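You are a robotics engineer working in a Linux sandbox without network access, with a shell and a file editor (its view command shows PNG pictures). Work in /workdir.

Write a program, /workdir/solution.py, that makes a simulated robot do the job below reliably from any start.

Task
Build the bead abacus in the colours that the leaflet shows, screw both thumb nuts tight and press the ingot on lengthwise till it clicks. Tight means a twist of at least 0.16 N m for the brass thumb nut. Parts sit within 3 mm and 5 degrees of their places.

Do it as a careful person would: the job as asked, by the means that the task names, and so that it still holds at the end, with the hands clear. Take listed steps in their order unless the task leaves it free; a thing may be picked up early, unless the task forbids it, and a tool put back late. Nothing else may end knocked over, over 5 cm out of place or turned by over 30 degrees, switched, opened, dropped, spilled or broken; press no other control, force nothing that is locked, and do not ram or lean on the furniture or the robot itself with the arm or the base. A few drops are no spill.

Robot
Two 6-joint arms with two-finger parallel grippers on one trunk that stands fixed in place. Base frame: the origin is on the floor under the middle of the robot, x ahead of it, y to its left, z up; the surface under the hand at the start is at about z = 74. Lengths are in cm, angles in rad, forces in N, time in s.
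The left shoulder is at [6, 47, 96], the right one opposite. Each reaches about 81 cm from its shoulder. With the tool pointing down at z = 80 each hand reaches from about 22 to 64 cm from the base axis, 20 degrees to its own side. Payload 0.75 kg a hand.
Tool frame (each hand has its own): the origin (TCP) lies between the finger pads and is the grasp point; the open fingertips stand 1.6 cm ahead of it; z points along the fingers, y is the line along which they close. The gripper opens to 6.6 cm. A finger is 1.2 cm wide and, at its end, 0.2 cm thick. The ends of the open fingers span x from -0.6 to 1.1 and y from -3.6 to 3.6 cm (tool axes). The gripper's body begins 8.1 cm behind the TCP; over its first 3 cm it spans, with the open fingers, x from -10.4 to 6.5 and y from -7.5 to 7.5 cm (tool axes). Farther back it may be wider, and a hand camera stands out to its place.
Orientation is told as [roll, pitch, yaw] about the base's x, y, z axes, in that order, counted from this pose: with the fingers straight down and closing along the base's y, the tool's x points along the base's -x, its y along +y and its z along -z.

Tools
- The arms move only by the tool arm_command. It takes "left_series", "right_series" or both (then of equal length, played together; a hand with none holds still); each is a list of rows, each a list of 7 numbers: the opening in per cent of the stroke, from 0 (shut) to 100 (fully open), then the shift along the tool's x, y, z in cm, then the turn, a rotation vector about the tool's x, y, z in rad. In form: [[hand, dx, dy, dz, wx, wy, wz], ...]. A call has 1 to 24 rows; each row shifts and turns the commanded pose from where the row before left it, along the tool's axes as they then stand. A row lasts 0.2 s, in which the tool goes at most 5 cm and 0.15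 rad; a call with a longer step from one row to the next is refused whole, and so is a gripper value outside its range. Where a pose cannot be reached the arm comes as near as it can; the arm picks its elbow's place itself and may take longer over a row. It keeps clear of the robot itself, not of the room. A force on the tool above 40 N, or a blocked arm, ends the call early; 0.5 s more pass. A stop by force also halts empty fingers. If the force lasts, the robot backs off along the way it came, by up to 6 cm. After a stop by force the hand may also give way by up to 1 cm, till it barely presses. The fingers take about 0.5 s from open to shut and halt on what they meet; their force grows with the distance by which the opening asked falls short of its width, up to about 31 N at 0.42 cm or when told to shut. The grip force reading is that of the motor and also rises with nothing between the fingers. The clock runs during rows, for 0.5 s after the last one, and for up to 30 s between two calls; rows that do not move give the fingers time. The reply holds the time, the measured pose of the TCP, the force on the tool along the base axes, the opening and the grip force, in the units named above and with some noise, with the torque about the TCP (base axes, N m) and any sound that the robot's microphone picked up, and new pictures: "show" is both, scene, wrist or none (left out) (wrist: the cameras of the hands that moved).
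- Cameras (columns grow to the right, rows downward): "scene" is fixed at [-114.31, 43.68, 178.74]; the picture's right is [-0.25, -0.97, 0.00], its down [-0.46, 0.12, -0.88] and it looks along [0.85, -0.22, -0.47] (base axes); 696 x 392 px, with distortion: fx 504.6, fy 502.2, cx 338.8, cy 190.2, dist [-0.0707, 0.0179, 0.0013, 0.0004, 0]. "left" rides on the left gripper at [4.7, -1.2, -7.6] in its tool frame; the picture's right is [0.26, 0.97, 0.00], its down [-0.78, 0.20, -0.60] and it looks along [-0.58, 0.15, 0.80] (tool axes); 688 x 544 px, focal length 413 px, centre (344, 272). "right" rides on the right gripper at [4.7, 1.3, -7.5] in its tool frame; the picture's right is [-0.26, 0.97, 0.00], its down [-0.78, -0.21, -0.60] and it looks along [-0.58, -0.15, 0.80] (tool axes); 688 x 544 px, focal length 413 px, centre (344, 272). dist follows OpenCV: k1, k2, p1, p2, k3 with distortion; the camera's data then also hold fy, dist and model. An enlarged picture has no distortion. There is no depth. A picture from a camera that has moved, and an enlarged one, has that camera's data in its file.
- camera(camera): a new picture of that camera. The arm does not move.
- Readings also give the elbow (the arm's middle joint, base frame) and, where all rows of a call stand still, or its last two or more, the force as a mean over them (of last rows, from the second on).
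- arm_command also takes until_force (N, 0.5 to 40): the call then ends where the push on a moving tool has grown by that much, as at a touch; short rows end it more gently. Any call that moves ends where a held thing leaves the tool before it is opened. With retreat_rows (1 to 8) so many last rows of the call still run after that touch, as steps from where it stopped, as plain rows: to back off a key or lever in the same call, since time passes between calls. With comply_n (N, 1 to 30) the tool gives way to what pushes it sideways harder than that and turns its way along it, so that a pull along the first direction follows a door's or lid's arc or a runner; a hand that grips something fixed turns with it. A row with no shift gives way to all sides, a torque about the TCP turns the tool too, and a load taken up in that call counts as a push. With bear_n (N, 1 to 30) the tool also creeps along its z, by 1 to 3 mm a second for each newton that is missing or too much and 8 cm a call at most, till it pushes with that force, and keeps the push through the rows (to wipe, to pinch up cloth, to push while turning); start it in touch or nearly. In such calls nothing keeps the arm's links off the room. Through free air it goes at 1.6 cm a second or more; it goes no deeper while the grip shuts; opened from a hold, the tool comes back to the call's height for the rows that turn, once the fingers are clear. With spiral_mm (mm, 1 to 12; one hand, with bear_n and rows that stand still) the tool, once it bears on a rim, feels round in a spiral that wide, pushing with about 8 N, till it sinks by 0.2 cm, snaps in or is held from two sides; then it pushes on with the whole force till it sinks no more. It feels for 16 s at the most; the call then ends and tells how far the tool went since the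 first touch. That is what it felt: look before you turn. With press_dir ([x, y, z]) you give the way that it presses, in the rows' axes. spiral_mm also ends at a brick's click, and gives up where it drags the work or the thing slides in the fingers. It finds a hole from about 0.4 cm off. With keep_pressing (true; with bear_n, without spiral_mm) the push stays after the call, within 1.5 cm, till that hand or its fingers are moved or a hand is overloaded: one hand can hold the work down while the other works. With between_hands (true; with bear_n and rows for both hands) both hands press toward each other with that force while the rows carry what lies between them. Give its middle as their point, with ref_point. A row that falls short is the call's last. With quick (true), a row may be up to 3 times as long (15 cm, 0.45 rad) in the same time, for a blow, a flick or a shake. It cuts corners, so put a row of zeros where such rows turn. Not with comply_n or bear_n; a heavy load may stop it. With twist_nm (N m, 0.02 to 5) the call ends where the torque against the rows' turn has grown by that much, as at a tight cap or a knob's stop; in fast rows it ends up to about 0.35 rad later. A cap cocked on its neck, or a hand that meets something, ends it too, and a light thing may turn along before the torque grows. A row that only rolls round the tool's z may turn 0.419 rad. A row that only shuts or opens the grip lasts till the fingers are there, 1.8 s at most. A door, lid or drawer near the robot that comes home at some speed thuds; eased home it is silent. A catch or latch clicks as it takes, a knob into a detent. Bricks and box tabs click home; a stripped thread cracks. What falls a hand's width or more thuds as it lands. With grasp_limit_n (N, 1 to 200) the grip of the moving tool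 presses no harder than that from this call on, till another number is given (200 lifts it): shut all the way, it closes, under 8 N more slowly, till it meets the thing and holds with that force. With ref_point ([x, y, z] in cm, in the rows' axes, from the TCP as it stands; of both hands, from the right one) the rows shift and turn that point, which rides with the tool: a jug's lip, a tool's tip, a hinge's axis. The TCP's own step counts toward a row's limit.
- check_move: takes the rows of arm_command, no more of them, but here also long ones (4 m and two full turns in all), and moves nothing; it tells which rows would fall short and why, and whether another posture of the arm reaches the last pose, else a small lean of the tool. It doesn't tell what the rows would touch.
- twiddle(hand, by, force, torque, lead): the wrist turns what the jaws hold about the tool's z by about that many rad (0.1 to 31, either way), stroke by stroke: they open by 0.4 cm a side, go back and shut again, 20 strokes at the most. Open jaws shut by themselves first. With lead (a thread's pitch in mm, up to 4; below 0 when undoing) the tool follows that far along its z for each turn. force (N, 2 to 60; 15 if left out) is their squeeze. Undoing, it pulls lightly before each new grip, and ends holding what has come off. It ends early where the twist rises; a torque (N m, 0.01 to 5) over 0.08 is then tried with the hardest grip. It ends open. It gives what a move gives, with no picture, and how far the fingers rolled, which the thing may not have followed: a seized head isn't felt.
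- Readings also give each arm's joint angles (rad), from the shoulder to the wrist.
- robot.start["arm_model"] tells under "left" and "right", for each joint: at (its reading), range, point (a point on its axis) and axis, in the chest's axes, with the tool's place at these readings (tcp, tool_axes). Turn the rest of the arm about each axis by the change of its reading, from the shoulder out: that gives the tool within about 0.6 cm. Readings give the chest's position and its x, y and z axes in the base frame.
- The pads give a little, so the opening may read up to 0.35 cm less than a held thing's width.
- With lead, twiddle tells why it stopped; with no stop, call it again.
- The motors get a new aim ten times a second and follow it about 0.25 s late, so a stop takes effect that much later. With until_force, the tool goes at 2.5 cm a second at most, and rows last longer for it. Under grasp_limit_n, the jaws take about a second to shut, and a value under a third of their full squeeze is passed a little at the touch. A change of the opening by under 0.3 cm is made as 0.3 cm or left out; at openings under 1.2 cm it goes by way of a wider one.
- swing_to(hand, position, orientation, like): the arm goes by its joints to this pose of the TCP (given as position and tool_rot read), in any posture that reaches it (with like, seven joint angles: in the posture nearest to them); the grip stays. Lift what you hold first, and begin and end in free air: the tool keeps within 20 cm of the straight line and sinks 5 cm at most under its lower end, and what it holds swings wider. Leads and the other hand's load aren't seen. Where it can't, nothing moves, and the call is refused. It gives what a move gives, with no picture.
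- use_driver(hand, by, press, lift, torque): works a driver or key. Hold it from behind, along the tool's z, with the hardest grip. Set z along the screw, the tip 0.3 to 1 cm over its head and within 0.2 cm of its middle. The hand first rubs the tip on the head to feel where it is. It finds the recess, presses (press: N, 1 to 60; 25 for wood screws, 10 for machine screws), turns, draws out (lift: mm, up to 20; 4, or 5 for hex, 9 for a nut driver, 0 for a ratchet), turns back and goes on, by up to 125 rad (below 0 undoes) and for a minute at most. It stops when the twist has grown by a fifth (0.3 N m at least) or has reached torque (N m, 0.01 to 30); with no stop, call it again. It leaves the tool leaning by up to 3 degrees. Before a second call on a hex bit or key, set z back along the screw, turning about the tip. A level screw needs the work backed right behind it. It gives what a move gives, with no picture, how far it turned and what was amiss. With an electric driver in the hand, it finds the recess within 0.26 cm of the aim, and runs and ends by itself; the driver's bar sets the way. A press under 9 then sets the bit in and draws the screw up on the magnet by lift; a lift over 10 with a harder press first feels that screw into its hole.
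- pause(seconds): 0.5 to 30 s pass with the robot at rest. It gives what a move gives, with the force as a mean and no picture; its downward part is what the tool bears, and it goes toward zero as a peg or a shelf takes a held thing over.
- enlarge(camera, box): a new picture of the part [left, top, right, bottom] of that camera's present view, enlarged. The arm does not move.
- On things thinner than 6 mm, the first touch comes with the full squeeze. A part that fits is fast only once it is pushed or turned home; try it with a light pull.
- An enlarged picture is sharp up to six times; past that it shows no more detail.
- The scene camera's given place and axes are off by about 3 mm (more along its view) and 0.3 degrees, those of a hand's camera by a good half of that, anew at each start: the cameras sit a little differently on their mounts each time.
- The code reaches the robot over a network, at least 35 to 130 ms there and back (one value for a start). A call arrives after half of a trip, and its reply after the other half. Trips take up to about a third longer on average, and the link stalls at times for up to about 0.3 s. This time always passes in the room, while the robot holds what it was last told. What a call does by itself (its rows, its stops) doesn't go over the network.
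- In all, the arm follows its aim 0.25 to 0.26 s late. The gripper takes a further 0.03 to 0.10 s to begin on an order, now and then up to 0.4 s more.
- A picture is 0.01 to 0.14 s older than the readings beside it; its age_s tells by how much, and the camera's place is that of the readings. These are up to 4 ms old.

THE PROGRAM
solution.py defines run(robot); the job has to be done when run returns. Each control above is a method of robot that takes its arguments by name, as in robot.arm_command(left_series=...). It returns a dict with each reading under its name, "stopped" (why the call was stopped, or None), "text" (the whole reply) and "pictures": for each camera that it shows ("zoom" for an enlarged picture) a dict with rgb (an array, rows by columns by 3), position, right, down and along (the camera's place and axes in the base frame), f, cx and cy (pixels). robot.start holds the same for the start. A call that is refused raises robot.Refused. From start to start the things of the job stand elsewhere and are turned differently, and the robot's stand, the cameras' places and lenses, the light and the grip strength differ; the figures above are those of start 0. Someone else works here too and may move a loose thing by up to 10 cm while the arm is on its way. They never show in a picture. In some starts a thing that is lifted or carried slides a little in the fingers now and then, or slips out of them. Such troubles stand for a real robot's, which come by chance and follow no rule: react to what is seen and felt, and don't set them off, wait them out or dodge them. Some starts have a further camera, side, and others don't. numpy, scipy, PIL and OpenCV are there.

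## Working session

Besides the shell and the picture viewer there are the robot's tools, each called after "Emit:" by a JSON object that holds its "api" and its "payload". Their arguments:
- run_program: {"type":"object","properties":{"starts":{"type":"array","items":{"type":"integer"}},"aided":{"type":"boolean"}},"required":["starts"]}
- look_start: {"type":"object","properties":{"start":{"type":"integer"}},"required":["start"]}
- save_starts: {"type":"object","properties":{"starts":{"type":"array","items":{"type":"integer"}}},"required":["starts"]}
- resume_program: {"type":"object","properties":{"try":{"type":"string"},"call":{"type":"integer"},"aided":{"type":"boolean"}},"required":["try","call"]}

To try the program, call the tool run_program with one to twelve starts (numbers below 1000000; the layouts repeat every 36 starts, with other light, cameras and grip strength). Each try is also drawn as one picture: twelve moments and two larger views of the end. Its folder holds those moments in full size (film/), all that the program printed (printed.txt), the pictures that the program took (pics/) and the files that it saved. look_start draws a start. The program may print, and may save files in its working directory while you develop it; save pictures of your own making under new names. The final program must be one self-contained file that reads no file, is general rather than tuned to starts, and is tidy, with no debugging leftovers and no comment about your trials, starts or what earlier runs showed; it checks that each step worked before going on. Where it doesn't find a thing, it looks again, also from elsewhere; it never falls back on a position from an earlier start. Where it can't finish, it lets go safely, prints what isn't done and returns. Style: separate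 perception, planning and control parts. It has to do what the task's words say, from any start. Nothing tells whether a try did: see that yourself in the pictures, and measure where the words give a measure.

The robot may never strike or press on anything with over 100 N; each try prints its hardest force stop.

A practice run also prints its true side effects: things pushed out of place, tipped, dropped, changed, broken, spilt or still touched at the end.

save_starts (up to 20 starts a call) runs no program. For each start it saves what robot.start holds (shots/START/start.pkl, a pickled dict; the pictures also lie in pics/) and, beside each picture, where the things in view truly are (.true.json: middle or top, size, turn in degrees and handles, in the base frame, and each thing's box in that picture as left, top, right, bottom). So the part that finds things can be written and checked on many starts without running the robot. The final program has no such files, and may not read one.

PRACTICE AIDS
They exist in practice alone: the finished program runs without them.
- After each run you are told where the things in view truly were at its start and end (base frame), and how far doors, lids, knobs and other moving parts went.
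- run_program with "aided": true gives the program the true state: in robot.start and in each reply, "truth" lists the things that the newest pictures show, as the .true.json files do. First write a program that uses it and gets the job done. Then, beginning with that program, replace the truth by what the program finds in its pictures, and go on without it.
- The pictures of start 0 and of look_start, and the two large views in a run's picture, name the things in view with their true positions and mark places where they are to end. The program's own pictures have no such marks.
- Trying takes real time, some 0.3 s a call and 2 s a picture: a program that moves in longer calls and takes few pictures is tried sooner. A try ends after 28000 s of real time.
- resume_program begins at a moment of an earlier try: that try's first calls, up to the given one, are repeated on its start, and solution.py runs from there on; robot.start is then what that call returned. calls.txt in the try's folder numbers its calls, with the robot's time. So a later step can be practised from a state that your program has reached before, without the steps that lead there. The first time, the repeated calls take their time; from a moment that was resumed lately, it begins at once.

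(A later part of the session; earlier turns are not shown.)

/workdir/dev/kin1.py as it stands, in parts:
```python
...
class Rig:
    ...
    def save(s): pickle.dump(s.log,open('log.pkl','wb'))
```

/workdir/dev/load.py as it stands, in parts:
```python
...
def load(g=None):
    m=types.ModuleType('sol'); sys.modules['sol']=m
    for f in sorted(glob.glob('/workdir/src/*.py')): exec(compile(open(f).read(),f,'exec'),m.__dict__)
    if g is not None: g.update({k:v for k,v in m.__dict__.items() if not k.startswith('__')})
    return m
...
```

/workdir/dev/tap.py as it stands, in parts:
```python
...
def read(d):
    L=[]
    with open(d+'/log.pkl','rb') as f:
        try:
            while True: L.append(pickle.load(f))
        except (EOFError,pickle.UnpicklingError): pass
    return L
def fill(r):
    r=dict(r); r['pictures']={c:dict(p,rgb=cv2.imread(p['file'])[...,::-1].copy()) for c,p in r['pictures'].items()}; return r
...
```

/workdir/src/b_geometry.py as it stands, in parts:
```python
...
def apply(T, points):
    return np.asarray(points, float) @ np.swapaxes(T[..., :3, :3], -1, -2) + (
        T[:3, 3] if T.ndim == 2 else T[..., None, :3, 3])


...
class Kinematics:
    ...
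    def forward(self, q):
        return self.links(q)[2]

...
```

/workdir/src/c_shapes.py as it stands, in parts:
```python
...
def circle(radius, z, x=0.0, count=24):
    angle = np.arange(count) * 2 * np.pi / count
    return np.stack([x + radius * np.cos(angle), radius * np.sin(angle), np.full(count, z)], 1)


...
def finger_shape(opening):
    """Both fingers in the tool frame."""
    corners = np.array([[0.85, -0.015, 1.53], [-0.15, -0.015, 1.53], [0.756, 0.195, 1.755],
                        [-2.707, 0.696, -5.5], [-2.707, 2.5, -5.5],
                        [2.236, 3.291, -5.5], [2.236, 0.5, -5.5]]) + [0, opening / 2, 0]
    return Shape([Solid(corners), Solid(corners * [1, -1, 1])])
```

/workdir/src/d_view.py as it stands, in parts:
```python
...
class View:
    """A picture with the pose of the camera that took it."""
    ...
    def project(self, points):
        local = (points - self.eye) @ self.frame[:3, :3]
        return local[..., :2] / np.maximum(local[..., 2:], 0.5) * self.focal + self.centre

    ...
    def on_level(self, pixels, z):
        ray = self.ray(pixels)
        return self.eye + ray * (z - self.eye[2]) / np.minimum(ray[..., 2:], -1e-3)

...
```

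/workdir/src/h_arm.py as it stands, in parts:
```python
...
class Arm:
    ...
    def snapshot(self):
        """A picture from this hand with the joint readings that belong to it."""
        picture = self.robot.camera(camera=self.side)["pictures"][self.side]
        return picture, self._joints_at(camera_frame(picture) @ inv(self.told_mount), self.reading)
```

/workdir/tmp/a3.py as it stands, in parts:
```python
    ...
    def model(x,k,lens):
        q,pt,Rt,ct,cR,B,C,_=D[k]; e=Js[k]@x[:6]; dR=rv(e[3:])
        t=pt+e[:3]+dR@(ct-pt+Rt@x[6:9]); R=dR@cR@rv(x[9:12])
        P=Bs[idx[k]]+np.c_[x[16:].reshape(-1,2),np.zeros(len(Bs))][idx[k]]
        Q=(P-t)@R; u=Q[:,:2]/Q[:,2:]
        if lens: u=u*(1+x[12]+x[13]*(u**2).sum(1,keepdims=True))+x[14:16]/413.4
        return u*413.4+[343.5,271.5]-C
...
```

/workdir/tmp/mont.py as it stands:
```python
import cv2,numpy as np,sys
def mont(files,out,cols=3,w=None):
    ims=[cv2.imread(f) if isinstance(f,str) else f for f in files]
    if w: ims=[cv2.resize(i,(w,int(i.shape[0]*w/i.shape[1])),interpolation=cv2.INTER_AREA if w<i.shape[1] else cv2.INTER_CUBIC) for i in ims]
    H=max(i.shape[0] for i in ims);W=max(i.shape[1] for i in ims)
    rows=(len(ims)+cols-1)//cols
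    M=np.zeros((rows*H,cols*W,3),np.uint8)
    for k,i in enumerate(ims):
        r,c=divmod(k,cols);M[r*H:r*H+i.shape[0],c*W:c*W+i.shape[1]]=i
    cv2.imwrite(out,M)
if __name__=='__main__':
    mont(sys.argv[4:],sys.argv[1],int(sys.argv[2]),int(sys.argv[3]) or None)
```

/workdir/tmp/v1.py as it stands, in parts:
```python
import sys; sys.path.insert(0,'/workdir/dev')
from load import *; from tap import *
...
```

View /workdir/tmp/m39.png

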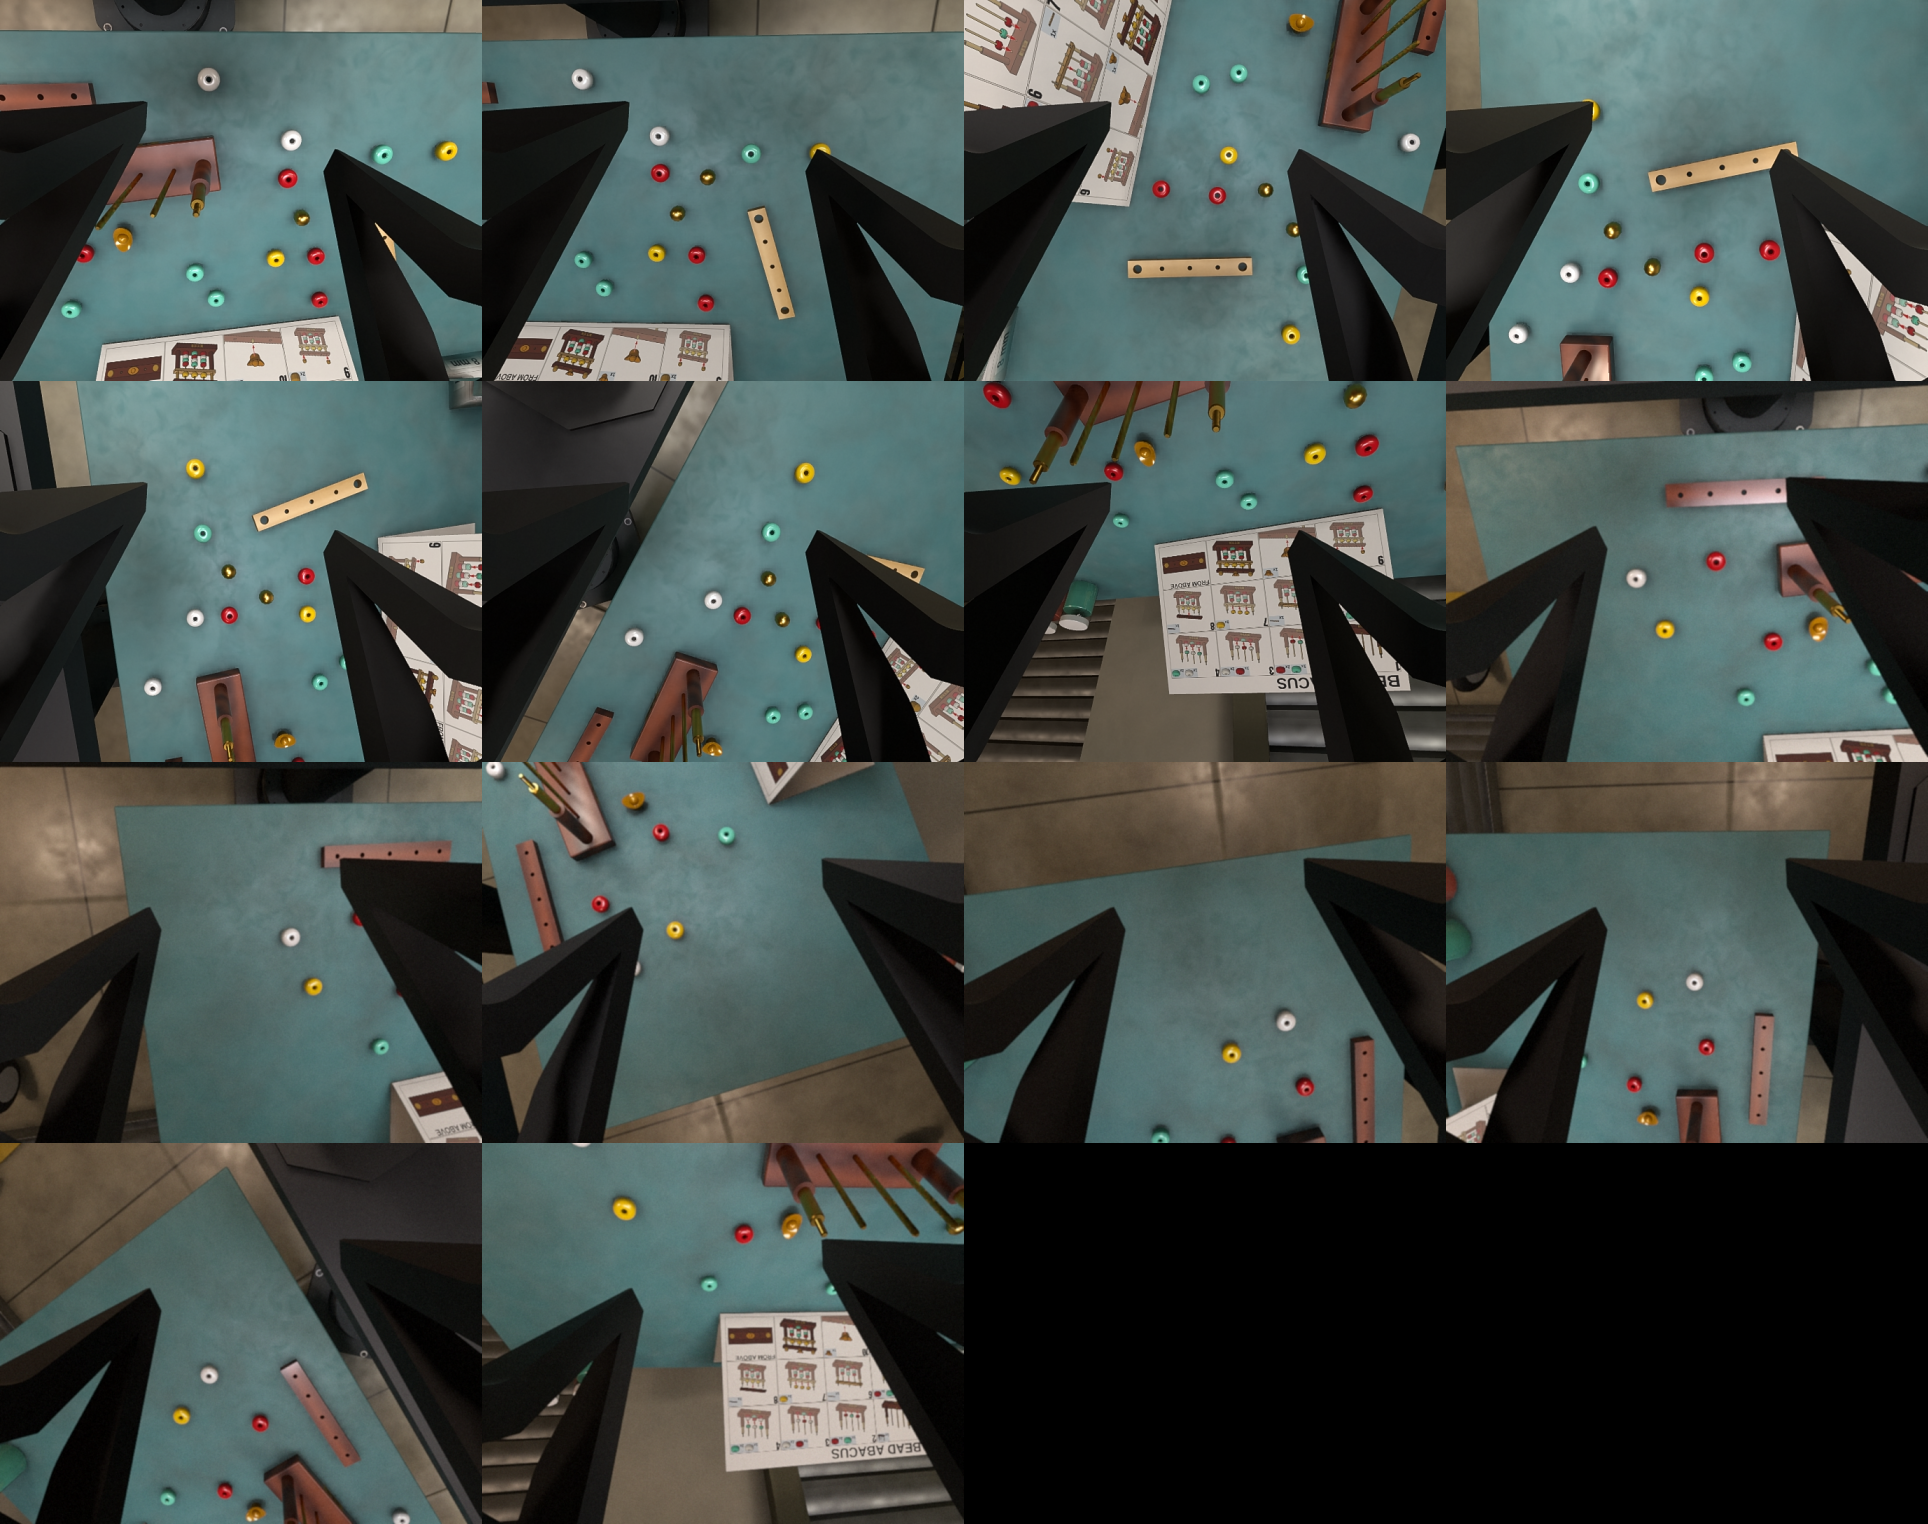

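View /workdir/tmp/m71.png

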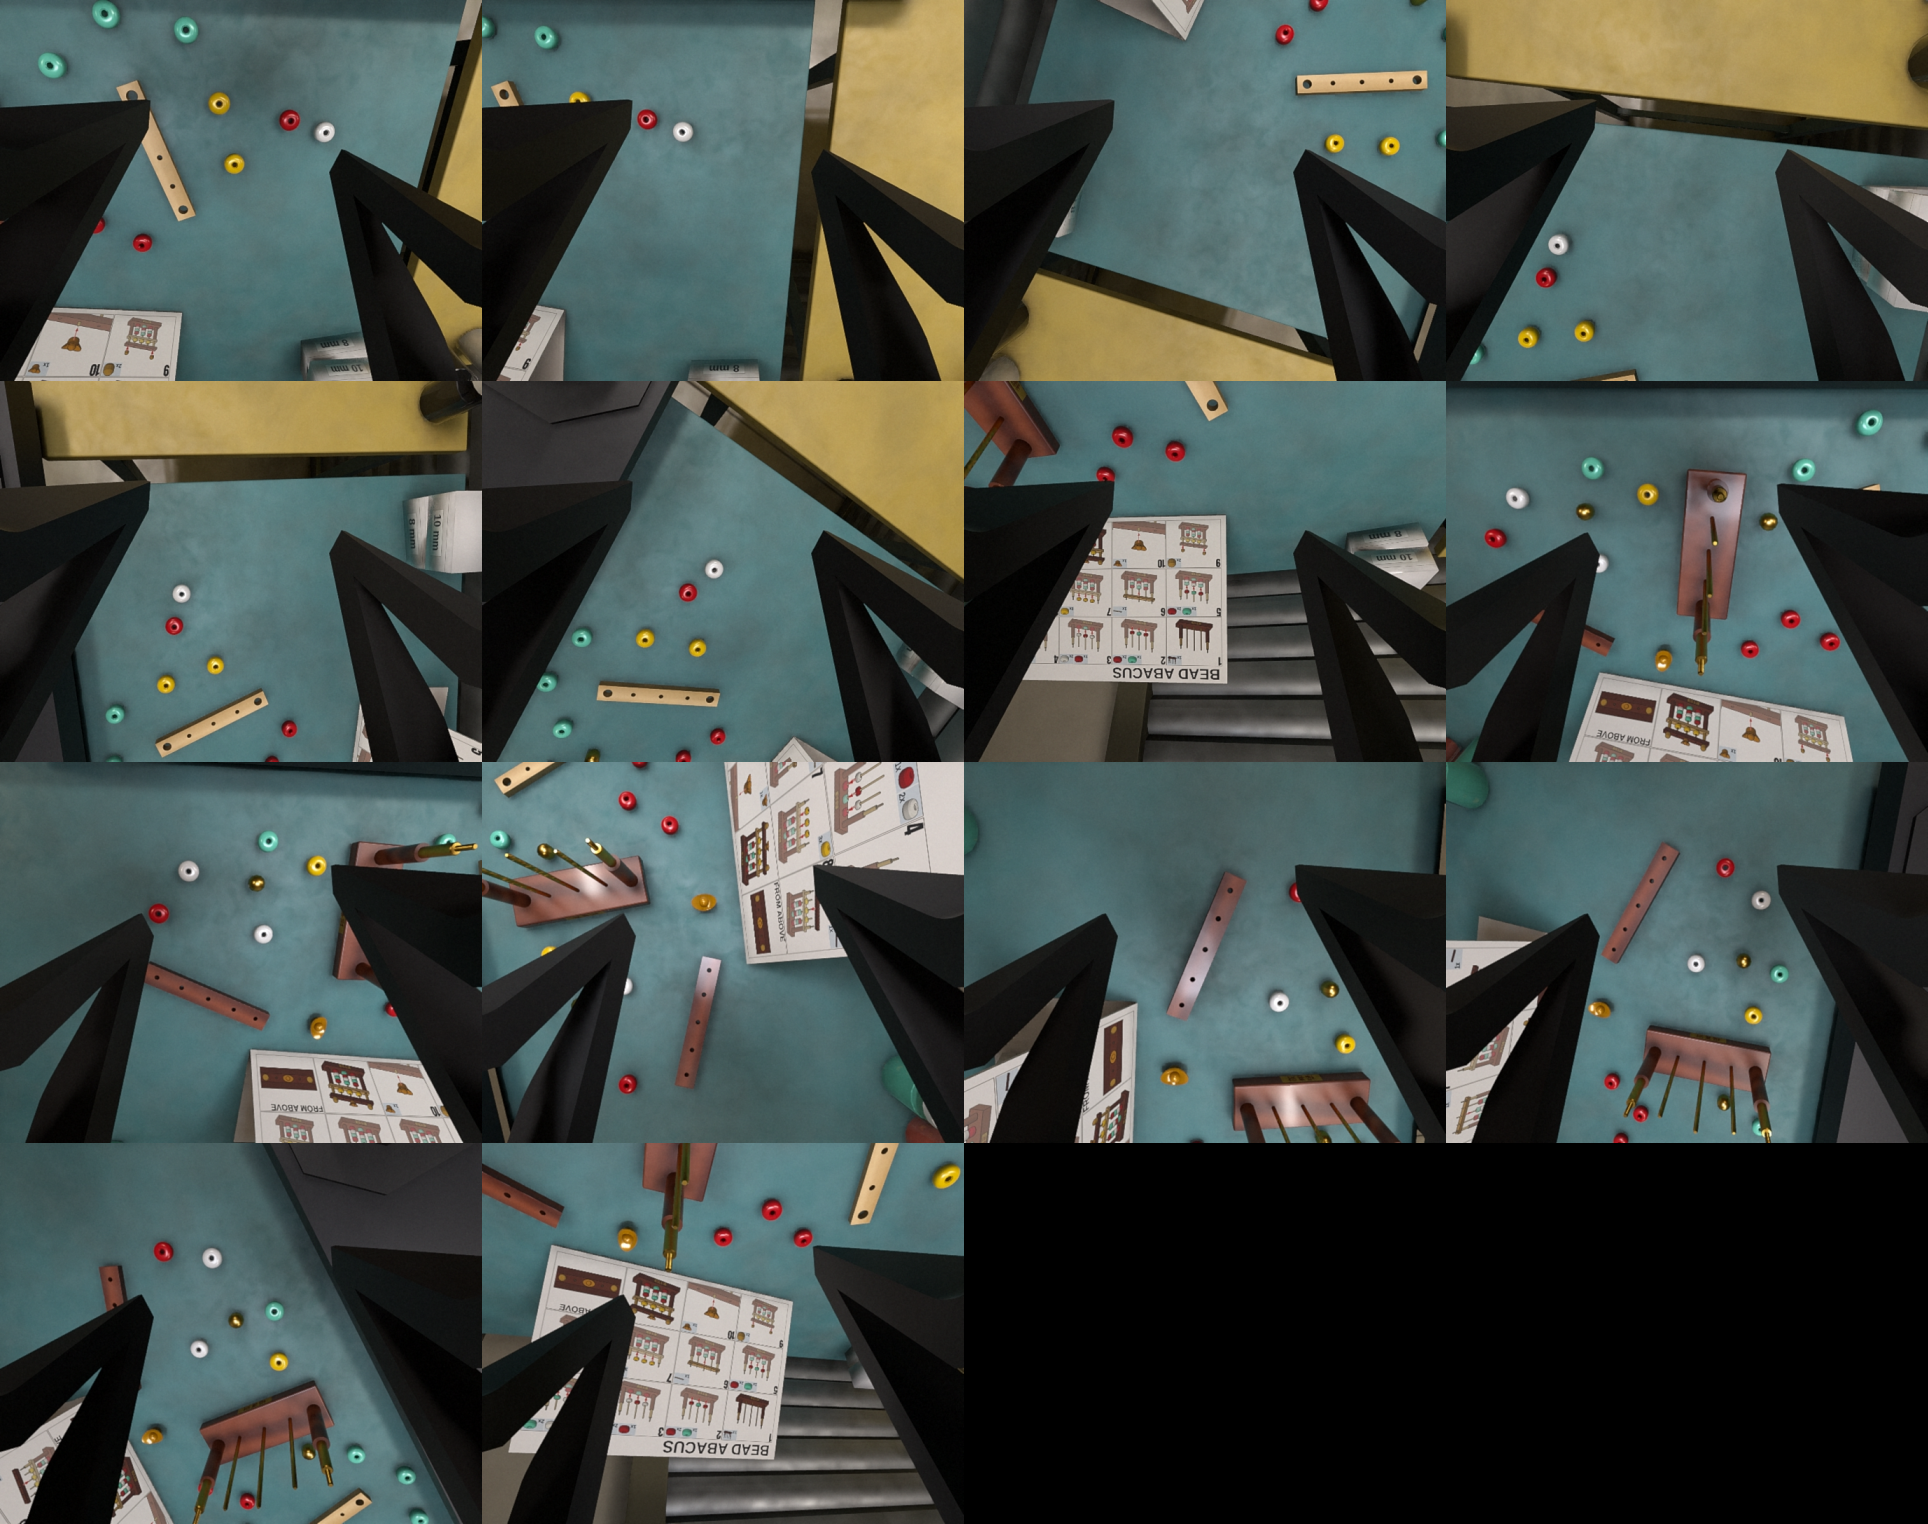

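```bash
cd /workdir && cat > dev/data15.py <<'E'
import sys; sys.path.insert(0,'/workdir/dev')
from load import *; from tap import *
import types
def truth_of(L,upto=None):
    out=[]
    for e in L[:upto]:
        r=e[2]
        if isinstance(r,str): continue
        for t in r.get('truth',[]):
            if not any(t['name']==o['name'] and np.linalg.norm(np.subtract(t['centre'],o['centre']))<.5 for o in out): out.append(t)
    return out
def survey(S,d):
    L=read(d); start=fill(L[0][2]); rob=types.SimpleNamespace(start=start)
    arms={h:S.Arm(rob,h) for h in('left','right')}; shots=[]
    for n,k,r in L:
        if n=='camera':
            a=arms[k['camera']]; rr=fill(r); rob.camera=lambda **kw:rr; a.reply=prev
            p,q=a.snapshot(); shots.append((a,p,q))
        elif not isinstance(r,str): prev=r
    return arms,shots,truth_of(L),start
STARTS=(39,41,49,50,54,68,71,100)
E
cat > tmp/v2.py <<'E'
import sys; sys.path.insert(0,'/workdir/dev')
from data15 import *; S=load(globals())
for st in STARTS[:2]:
    arms,shots,T,start=survey(S,f'runs/015_start{st}')
    for t in T: print({k:v for k,v in t.items() if k!='foot_top_z'})
    print(start['text'][:600])
ims=[]
for st in STARTS:
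    arms,shots,T,start=survey(S,f'runs/015_start{st}')
    for i in (0,7,9): ims.append(cv2.resize(shots[i][1]['rgb'][...,::-1],None,fx=.47,fy=.47,interpolation=cv2.INTER_AREA))
mont(ims,'tmp/m.png',6)
E
python tmp/v2.py | cut -c1-170 | head -42
```

```text
{'name': 'abacus foot', 'centre': [38.3, 5.0, 82.7], 'size': [20.5, 7.5, 17.4], 'yaw': 96.0, 'tilt': 0}
{'name': 'abacus bead', 'centre': [40.0, 25.2, 74.8], 'size': [2.9, 2.9, 1.6], 'yaw': -176.0, 'tilt': 0}
{'name': 'abacus bead', 'centre': [60.6, 14.1, 74.8], 'size': [2.9, 2.9, 1.6], 'yaw': 177.0, 'tilt': 0}
{'name': 'abacus bead', 'centre': [53.4, 30.5, 74.8], 'size': [2.9, 2.9, 1.6], 'yaw': 23.0, 'tilt': 0}
{'name': 'abacus bead', 'centre': [40.0, -25.6, 74.8], 'size': [2.9, 2.9, 1.6], 'yaw': 93.0, 'tilt': 0}
{'name': 'abacus bead', 'centre': [62.3, 31.9, 74.8], 'size': [2.9, 2.9, 1.6], 'yaw': -131.0, 'tilt': 0}
{'name': 'abacus bead', 'centre': [26.5, 14.5, 74.8], 'size': [2.9, 2.9, 1.6], 'yaw': -76.0, 'tilt': 0}
{'name': 'abacus bead', 'centre': [55.3, 11.0, 74.8], 'size': [2.9, 2.9, 1.6], 'yaw': -34.0, 'tilt': 0}
{'name': 'abacus bead', 'centre': [34.4, 25.4, 74.8], 'size': [2.9, 2.9, 1.6], 'yaw': -174.0, 'tilt': 0}
{'name': 'abacus bead', 'centre': [36.8, 38.8, 74.8], 'size': [2.9, 2.9, 1.6], 'yaw': 146.0, 'tilt': 0}
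{'name': 'abacus bead', 'centre': [37.8, -13.9, 74.8], 'size': [2.9, 2.9, 1.6], 'yaw': 136.0, 'tilt': 0}
{'name': 'abacus bead', 'centre': [61.1, -9.2, 74.8], 'size': [2.9, 2.9, 1.6], 'yaw': 146.0, 'tilt': 0}
{'name': 'abacus bead', 'centre': [50.8, -5.3, 74.8], 'size': [2.9, 2.9, 1.6], 'yaw': -139.0, 'tilt': 0}
{'name': 'abacus bead', 'centre': [36.5, 48.5, 74.8], 'size': [2.9, 2.9, 1.6], 'yaw': 106.0, 'tilt': 0}
{'name': 'abacus bead', 'centre': [48.4, -21.8, 74.8], 'size': [2.9, 2.9, 1.6], 'yaw': 165.0, 'tilt': 0}
{'name': 'abacus bead', 'centre': [53.4, 23.9, 74.8], 'size': [2.9, 2.9, 1.6], 'yaw': -21.0, 'tilt': 0}
time_s: 0.0
left_position: [35.28, 22.49, 106.8]
left_tool_rot: [0.014, 0.017, -0.002]
left_wrist_force: [0.5, -1.2, 0.8]
left_moment: [-0.03, -0.03, -0.04]
left_gripper_width: 6.6
left_grasp_force: 0.1
left_joint angles: [0.696, 0.093, 0.0, 1.431, 0.0, 1.641, 0.695]
left_elbow: [12.7, 41.41, 125.31]
right_position: [34.45, -7.29, 101.09]
right_tool_rot: [-0.017, 0.014, 0.007]
right_wrist_force: [-0.2, 0.1, -0.4]
right_moment: [0.02, 0.0, -0.01]
right_gripper_width: 6.6
right_grasp_force: 0.0
right_joint angles: [0.949, 0.489, 0.0, 1.037, 0.002, 1.639, 0.941]
right_elbow: [17.29, -31.31, 119.7
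{'name': 'abacus foot', 'centre': [52.5, -3.3, 82.7], 'size': [20.5, 7.5, 17.4], 'yaw': -176.0, 'tilt': 0}
{'name': 'abacus bead', 'centre': [59.9, 10.5, 74.8], 'size': [2.9, 2.9, 1.6], 'yaw': 127.0, 'tilt': 0}
{'name': 'abacus bead', 'centre': [50.8, 29.0, 74.8], 'size': [2.9, 2.9, 1.6], 'yaw': -127.0, 'tilt': 0}
{'name': 'abacus bead', 'centre': [47.2, 20.9, 74.8], 'size': [2.9, 2.9, 1.6], 'yaw': -69.0, 'tilt': 0}
{'name': 'abacus bead', 'centre': [25.8, -21.4, 74.8], 'size': [2.9, 2.9, 1.6], 'yaw': -36.0, 'tilt': 0}
{'name': 'abacus bead', 'centre': [29.2, 13.0, 74.8], 'size': [2.9, 2.9, 1.6], 'yaw': 66.0, 'tilt': 0}
{'name': 'abacus bead', 'centre': [42.3, 9.7, 74.8], 'size': [2.9, 2.9, 1.6], 'yaw': 172.0, 'tilt': 0}
{'name': 'abacus bead', 'centre': [50.4, 13.8, 74.8], 'size': [2.9, 2.9, 1.6], 'yaw': 152.0, 'tilt': 0}
{'name': 'abacus bead', 'centre': [27.3, 26.1, 74.8], 'size': [2.9, 2.9, 1.6], 'yaw': -51.0, 'tilt': 0}
```

View /workdir/tmp/m.png

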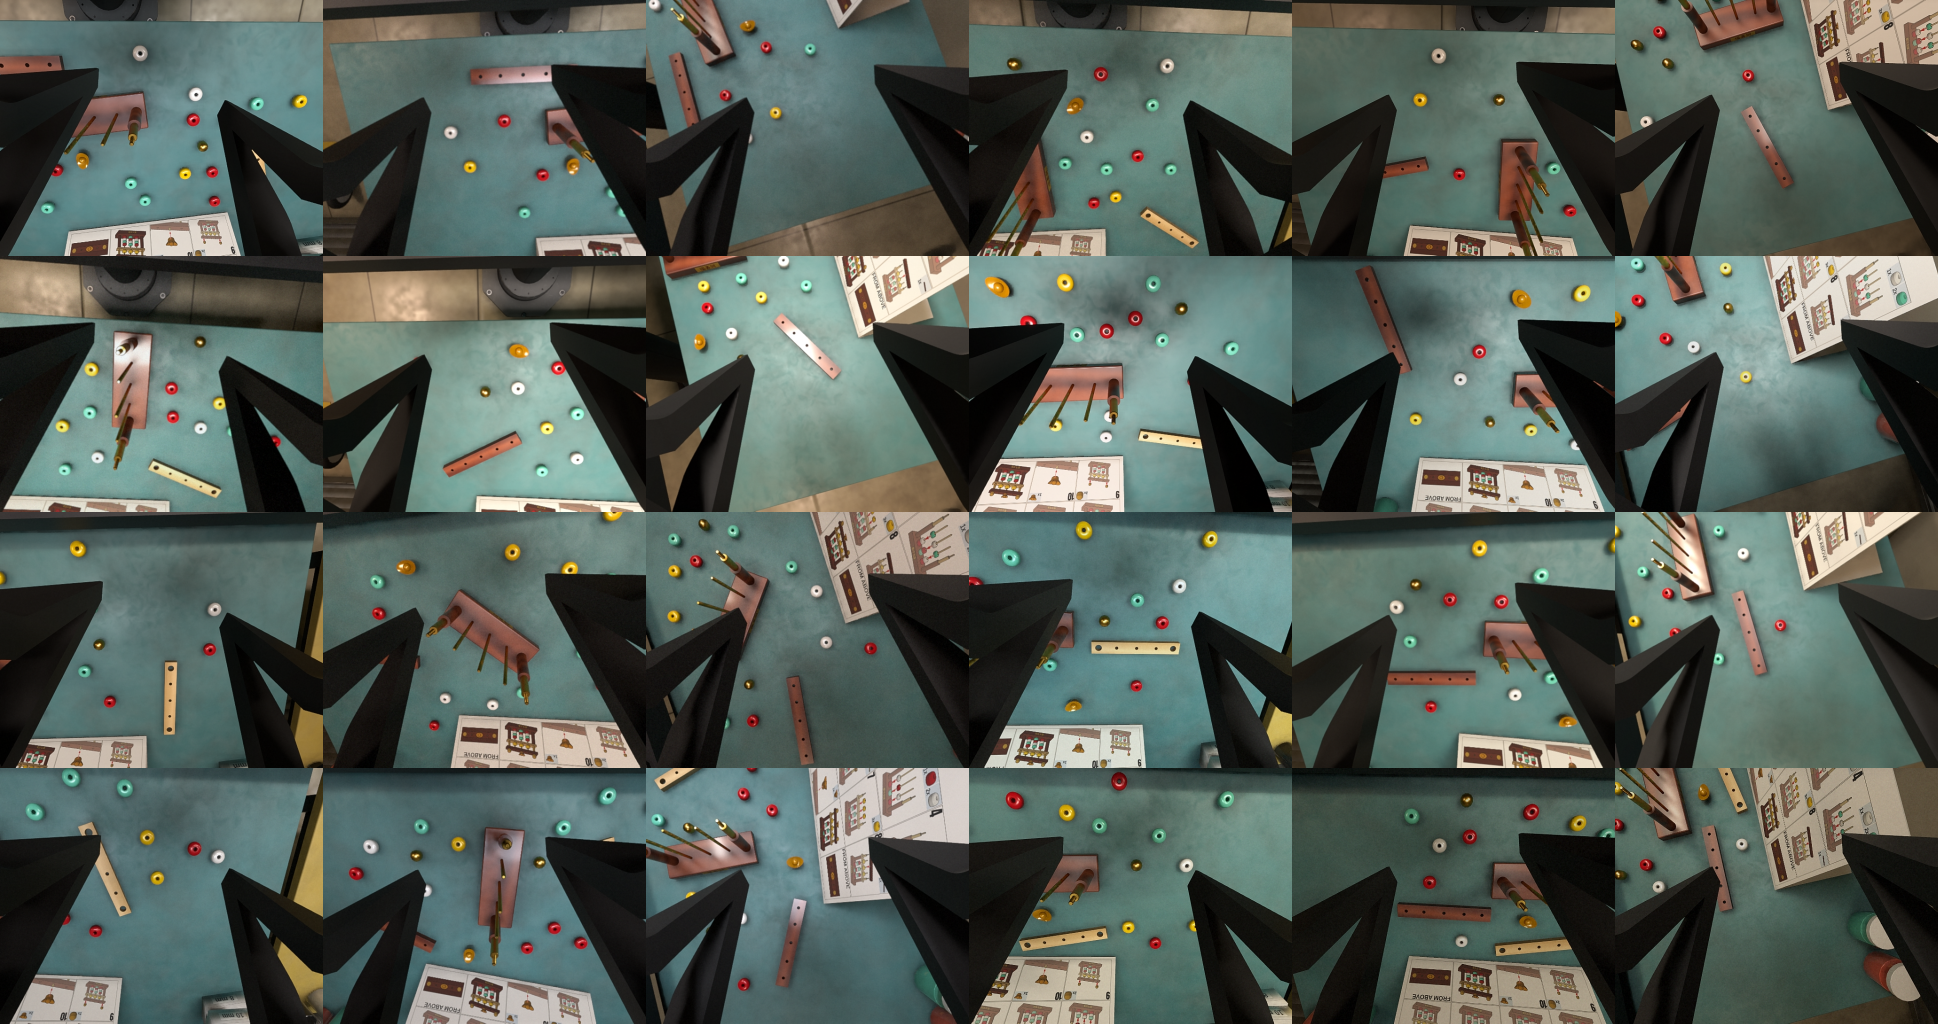

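```bash
cd /workdir && cat > tmp/v3.py <<'E'
import sys; sys.path.insert(0,'/workdir/dev')
from data15 import *; S=load(globals())
def shades(rgb):
    l=np.log(rgb+4); return np.dstack([l[...,0]-l[...,1],l[...,2]-l[...,1],l.mean(-1)])
def blur(a,s):
    sm=cv2.resize(a,None,fx=.125,fy=.125,interpolation=cv2.INTER_AREA)
    return cv2.resize(cv2.GaussianBlur(sm,(0,0),s/8),a.shape[1::-1])
def relative(rgb,open_):
    f=shades(rgb); teal=(f[...,0]<-.1)&(f[...,2]>3.3)&open_
    ref=np.median(f[teal][::7],0); loc=np.broadcast_to(ref,f.shape)
    for s,tol in((60,[.15,.1,.6]),(24,[.1,.07,.3])):
        w=((abs(f-loc)<tol).all(-1)&open_).astype(np.float32)
        loc=(blur(f*w[...,None],s)+.02*loc.astype(np.float32))/(blur(w,s)[...,None]+.02)
    return f-loc,ref
ims=[]
for st in STARTS:
    arms,shots,T,start=survey(S,f'runs/015_start{st}')
    for i in (0,7,9):
        a,p,q=shots[i]; Tt=a.model.forward(q); v=View(p,Tt@a.mount)
        m=np.zeros(v.rgb.shape[:2],np.uint8)
        for s in finger_shape(6.6).solids: cv2.fillConvexPoly(m,cv2.convexHull(v.project(apply(Tt,s.corners)).round().astype(np.int32)),1)
        m=cv2.dilate(m,np.ones((9,9)))
        d,ref=relative(v.rgb,m==0); print(st,i,ref)
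        s=np.sqrt((d[...,0]/.12)**2+(d[...,1]/.1)**2+(np.maximum(d[...,2],0)/.25)**2)
        im=cv2.applyColorMap(np.clip(s*64,0,255).astype(np.uint8),cv2.COLORMAP_JET); im[m>0]//=4
        ims.append(cv2.resize(im,None,fx=.47,fy=.47,interpolation=cv2.INTER_AREA))
mont(ims,'tmp/m.png',6)
E
python tmp/v3.py
```

```text
39 0 [-0.28  0.    4.83]
39 7 [-0.23 -0.01  4.72]
39 9 [-0.24 -0.01  4.66]
41 0 [-0.24 -0.07  4.73]
41 7 [-0.2 -0.1  4.6]
41 9 [-0.19 -0.1   4.63]
49 0 [-0.26 -0.04  4.94]
49 7 [-0.2  -0.07  5.03]
49 9 [-0.19 -0.07  5.02]
50 0 [-0.23 -0.03  4.94]
50 7 [-0.24 -0.03  4.83]
50 9 [-0.24 -0.03  4.92]
54 0 [-0.24 -0.03  4.64]
54 7 [-0.21 -0.05  4.66]
54 9 [-0.21 -0.05  4.56]
68 0 [-0.32 -0.01  4.76]
68 7 [-0.23 -0.07  4.73]
68 9 [-0.22 -0.08  4.81]
71 0 [-0.29  0.01  4.65]
71 7 [-0.29  0.02  4.64]
71 9 [-0.27  0.02  4.65]
100 0 [-0.27 -0.08  4.65]
100 7 [-0.24 -0.11  4.29]
100 9 [-0.23 -0.12  4.39]
```

View /workdir/tmp/m.png

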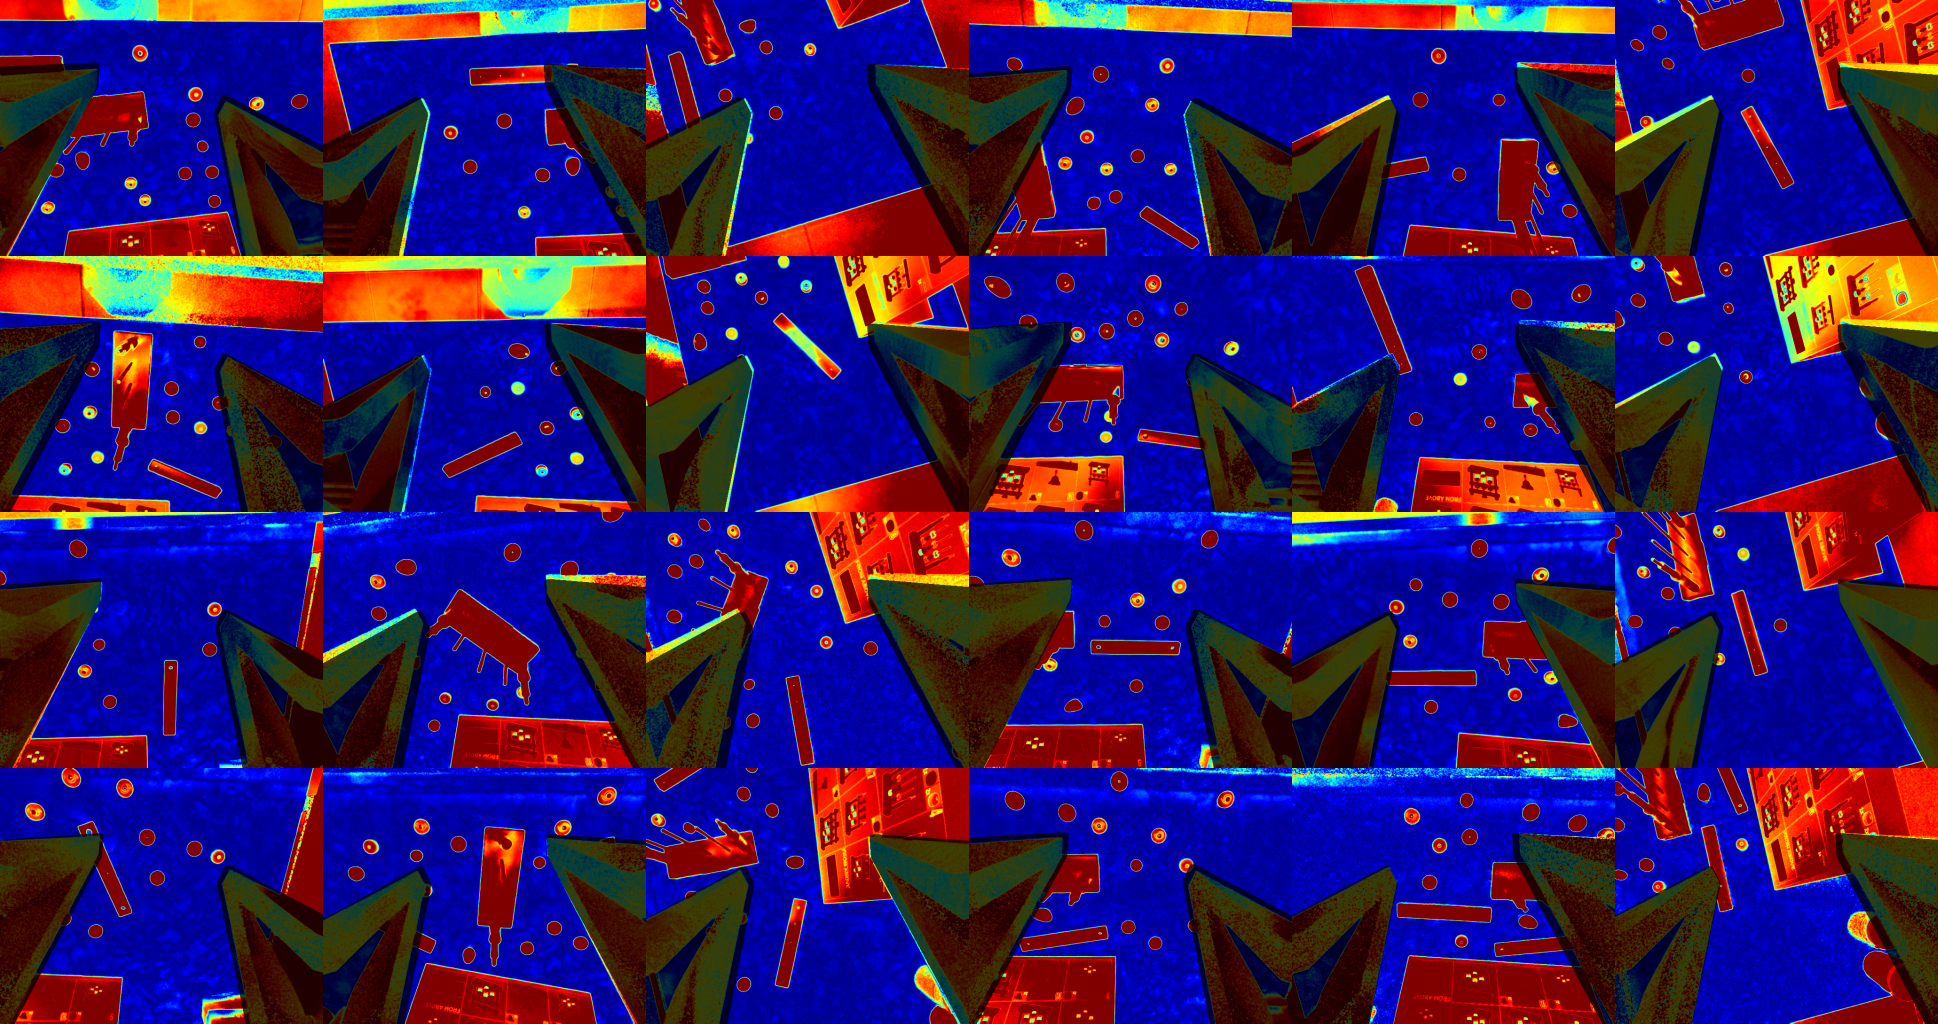

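```bash
cd /workdir
cat dev/rig2.py; cat tmp/phys2.py | cut -c1-260 | head -70
```

```text
from kin1 import *
rad=np.radians
np.set_printoptions(precision=2,suppress=True,linewidth=170)
PLAY=np.array([.006,.012,.009,.004,.005,.007])
class Arm:
    def __init__(s,g,h,dq):
        s.g=g; s.h=h; s.K=g.K[h]; s.dq=rad(dq); s.bias=np.array([0,-.018,-.01,0,0,0.])
    @property
    def q(s):
        r=s.g.last; T=pose(r[s.h+'_position'],Rotation.from_euler('xyz',r[s.h+'_tool_rot']).as_matrix()@DOWN); return s.K.ik(T)
    @property
    def T(s): return s.K.fk(s.q+s.dq)
    def ik(s,T):
        q=s.K.ik(T)-s.dq; assert np.isfinite(q).all() and abs(q[5])<3.0,(T,q); return q
    def swing(s,T): s.g.swing(s.h,s.K.fk(s.ik(T)+s.bias))
    def aim(s,q,n=1,hold=1,mask=np.ones(6,bool),tag='',**kw):
        q0=s.q; e=q-q0; mv=(abs(e)>.0012)&mask
        cmd=np.where(mv,q+s.bias+PLAY*np.sign(e),s.g.qc[s.h])
        r=s.g.go(s.h,cmd,n=n,hold=hold,tag=tag,**kw); d=s.q-q0
        if not r['stopped']:
            s.bias=np.where(mv&(d*np.sign(e)>.001),cmd-s.q-PLAY*np.sign(e),np.where(mv,s.bias+np.sign(e)*.002,s.bias))
        return r
    def move(s,T,n=1,**kw): return s.aim(s.ik(T),n=n,**kw)
    def fine(s,T,P=(0,0,0),tol=.06,it=6):
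        P=np.r_[P,1]; X=(T@P)[:3]
        for i in range(it):
            e=X-(s.T@P)[:3]; w=rotvec(T[:3,:3]@s.T[:3,:3].T)
            if np.hypot(*e[:2])<tol and abs(e[2])<.25 and abs(w[2])<.01: break
            if np.hypot(*e[:2])>.5 or abs(e[2])>.25: s.move(T); continue
            q=s.q; Jm=np.zeros((3,3))
            for k in range(3):
                d=np.zeros(6); d[3+k]=1e-4; T2=s.K.fk(q+s.dq+d); Jm[:2,k]=((T2-s.T)@P)[:2]/1e-4; Jm[2,k]=rotvec(T2[:3,:3]@s.T[:3,:3].T)[2]/1e-4
            q[3:]+=np.linalg.solve(Jm,[e[0],e[1],w[2]]); s.aim(q,mask=np.arange(6)>2)
        return i,(X-(s.T@P)[:3])
    def grip(s,v,n=3,**kw):
        s.g.grip[s.h]=v; return s.g.call('arm_command',**{s.h+'_series':[[v,0,0,0,0,0,0]]*n},**kw)
    def force(s): r=s.g.last; return np.array(r.get(s.h+'_mean force',r[s.h+'_wrist_force']))
    def width(s): return s.g.last[s.h+'_gripper_width']
def up(T,dz): T=T.copy(); T[2,3]+=dz; return T
import sys; sys.path.insert(0,'/workdir/dev')
from rig2 import *
out=open('out.txt','w',buffering=1)
def say(*a): print(*a,file=out)
def extra(r): return [l for l in r['text'].split('\n') if not l.startswith(('left_','right_','chest','time_s','left joints','right joints'))]
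def run(robot):
    g=Rig(robot)
    try: go(g)
    finally: g.save()
def go(g):
    L=Arm(g,'left',[1.38,1.17,-1.4,-4.07,0.97,0.39])
    old=pickle.load(open('/workdir/runs/011_start23/log.pkl','rb')); g.qc=dict(old[180][3]); g.grip['left']=0; g.last=old[180][2]
    def see(tag):
        r=g.call('camera',camera='left',tag=tag); T=inv(L.T)
        for t in r['truth']:
            if 'nut' in t['name'] and t['centre'][2]>80: say('  ',tag,'nut',t['centre'],t['yaw'],t['tilt'],'in tool',(T@np.r_[t['centre'],1])[:3],[(f['centre'],f['yaw'],f['tilt']) for f in r['truth'] if 'foot' in f['name']],'tool',L.T[:3,3],L.T[:3,2])
    def roll(w,n,**kw):
        r=g.call('arm_command',left_series=[[g.grip['left'],0,0,0,0,0,w/n]]*n+[[g.grip['left'],0,0,0,0,0,0]]*2,**kw); g.qc['left']=g.qc['left']-[0,0,0,0,0,w]
        say('roll %.2f t %.1f'%(w,r['time_s']),'lag %.3f'%(L.q[5]-g.qc['left'][5]),'M',r['left_moment'],'F',L.force(),'w',L.width(),extra(r)); return r
    def truth(name,near):
        r=g.call('camera',camera='left'); c=[t for t in r['truth'] if name in t['name']]; return min(c,key=lambda t:np.linalg.norm(np.array(t['centre'])-near))
    roll(2.7,8); see('s0')
    done=False
    for k in range(9):
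        L.grip(60); roll(-5.4,14); t=truth('nut',L.T[:3,3]); T=L.T; T[:3,:3]=toolR(np.arctan2(-T[1,0],-T[0,0]),0); T[:3,3]=np.array(t['centre'])+[0,0,.95]
        say('fine',L.fine(T,tol=.07)); L.grip(0,n=4)
        for j in range(3):
            r=roll(1.8,9,twist_nm=.22)
            if r['stopped']: done=True; break
        see('s%d'%(k+1))
        if done: break
    g.qc['left']=L.q
    for j in range(6): roll(.03,1)
    see('end')
    for j in range(2): roll(-.05,1)
    L.grip(60); see('open'); T=L.T; T[2,3]=99; g.call('arm_command',left_series=[[60,0,0,-2,0,0,0]]*2); L.swing(T)
    L.move(pose([38,20,97],toolR(rad(-60),0)),n=8); g.grip['left']=70
    T=pose([52.5,11.9,76.1],toolR(rad(-114),0)); L.move(up(T,10),n=8); L.move(up(T,4)); L.fine(up(T,3),tol=.1); g.call('camera',camera='left',tag='prepick'); L.move(T,n=3); say(L.fine(T,tol=.1,it=3))
    L.grip(0,n=5); say('w',L.width()); L.move(up(T,8),n=4); say(truth('ingot',0)); L.move(pose([38,10,97],toolR(rad(-90),0)),n=8)
    f=truth('foot',0); xy=np.array(f['centre'][:2]); Rt=toolR(rad(f['yaw']),0); L.move(pose([*xy,96],Rt),n=5); L.fine(pose([*xy,95],Rt),tol=.2)
    t=truth('ingot',0); say(t); P=(inv(L.T)@np.r_[t['centre'],1])[:3]; say('in hand',P)
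    Rt=Rz((rad(f['yaw']-t['yaw'])+np.pi/2)%np.pi-np.pi/2)@L.T[:3,:3]
    for d in (-.5,.1,.5):
        T=pose(np.r_[xy,91.4+1.2-d]-Rt@P,Rt); r=L.move(T,n=2,hold=2)
        if d<0: L.fine(T,P)
        t=truth('ingot',0); say(d,L.force(),extra(r),t['centre'],t['yaw'],t['tilt'],L.T[:3,3])
    for i in range(10):
        r=g.call('arm_command',left_series=[[0,0,0,.3,0,0,0]]+[[0,0,0,0,0,0,0]]*2); t=truth('ingot',0); say(i,L.force(),extra(r),t['centre'],t['yaw'],t['tilt'],L.T[:3,3],[(f['centre'],f['tilt']) for f in g.log[-1][2]['truth'] if 'foot' in f['name']])
        if 'click' in r['text'] or r['stopped']: break
    g.call('arm_command',left_series=[[0,0,0,-.3*(i+1),0,0,0]]); L.grip(60); g.call('arm_command',left_series=[[60,0,0,-2,0,0,0]]*2); say(truth('ingot',0))
```

```bash
cd /workdir && cat > tmp/v4.py <<'E'
import sys; sys.path.insert(0,'/workdir/dev')
from data15 import *; S=load(globals())
exec(open('tmp/v3.py').read().split('ims=[]')[0].split("S=load(globals())")[1])
rows=[]
for st in STARTS:
    arms,shots,T,start=survey(S,f'runs/015_start{st}')
    for i,(a,p,q) in enumerate(shots):
        Tt=a.model.forward(q); v=View(p,Tt@a.mount)
        m=np.zeros(v.rgb.shape[:2],np.uint8)
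        for s in finger_shape(6.6).solids: cv2.fillConvexPoly(m,cv2.convexHull(v.project(apply(Tt,s.corners)).round().astype(np.int32)),1)
        m=cv2.dilate(m,np.ones((15,15)))
        d,ref=relative(v.rgb,m==0)
        s=np.sqrt((d[...,0]/.12)**2+(d[...,1]/.1)**2+(np.maximum(d[...,2],0)/.25)**2)
        cov=ndimage.binary_fill_holes(s>1.2)&(m==0) if 0 else (s>1.2)|(m>0)
        n,lab,stt,cen=cv2.connectedComponentsWithStats(cov.astype(np.uint8))
        for k in range(1,n):
            if not 150<stt[k,4]<25000: continue
            yy,xx=np.nonzero(lab==k)
            if m[yy,xx].any() or xx.min()==0 or yy.min()==0 or xx.max()==687 or yy.max()==543: continue
            P=v.on_level(np.c_[xx,yy],74.9)[:,:2].astype(np.float32); (c,wh,an)=cv2.minAreaRect(P)
            inner=cv2.erode((lab==k).astype(np.uint8),np.ones((5,5)))>0
            if inner.sum()<30: continue
            rows.append([st,i,max(wh),min(wh),*np.median(d[inner],0),*d[inner].mean(0),*d[inner].std(0),*np.median(v.rgb[inner],0)])
R=np.array(rows); np.save('tmp/isl.npy',R)
im=np.full((600,1800,3),128,np.uint8)
for r in R:
    col=tuple(int(x) for x in r[[15,14,13]])
    for o,(x,y) in enumerate([(r[4]*200+120,-r[5]*200+100),(r[4]*200+120,400-r[6]*300),(min(r[2],6)*95,600-r[3]*95)]):
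        if r[2]<6: cv2.circle(im,(int(x)+600*o,int(y)),3,col,-1)
        else: cv2.drawMarker(im,(int(x)+600*o,int(y)),col,cv2.MARKER_CROSS,8,2)
for o in range(2):
    for u in np.arange(-.5,2.5,.5): cv2.putText(im,str(u),(int(u*200+120)+600*o,590),0,.4,(0,0,0))
for v in np.arange(-2,.6,.5): cv2.putText(im,str(v),(0,int(-v*200+100)),0,.4,(0,0,0))
for v in np.arange(-.5,1.1,.25): cv2.putText(im,str(v),(600,int(400-v*300)),0,.4,(0,0,0))
for v in range(1,7): cv2.putText(im,str(v),(1200,int(600-v*95)),0,.4,(0,0,0)); cv2.putText(im,str(v),(1200+v*95,590),0,.4,(0,0,0))
cv2.imwrite('tmp/m.png',im); print(len(R))
E
python tmp/v4.py
```

```text
782
```

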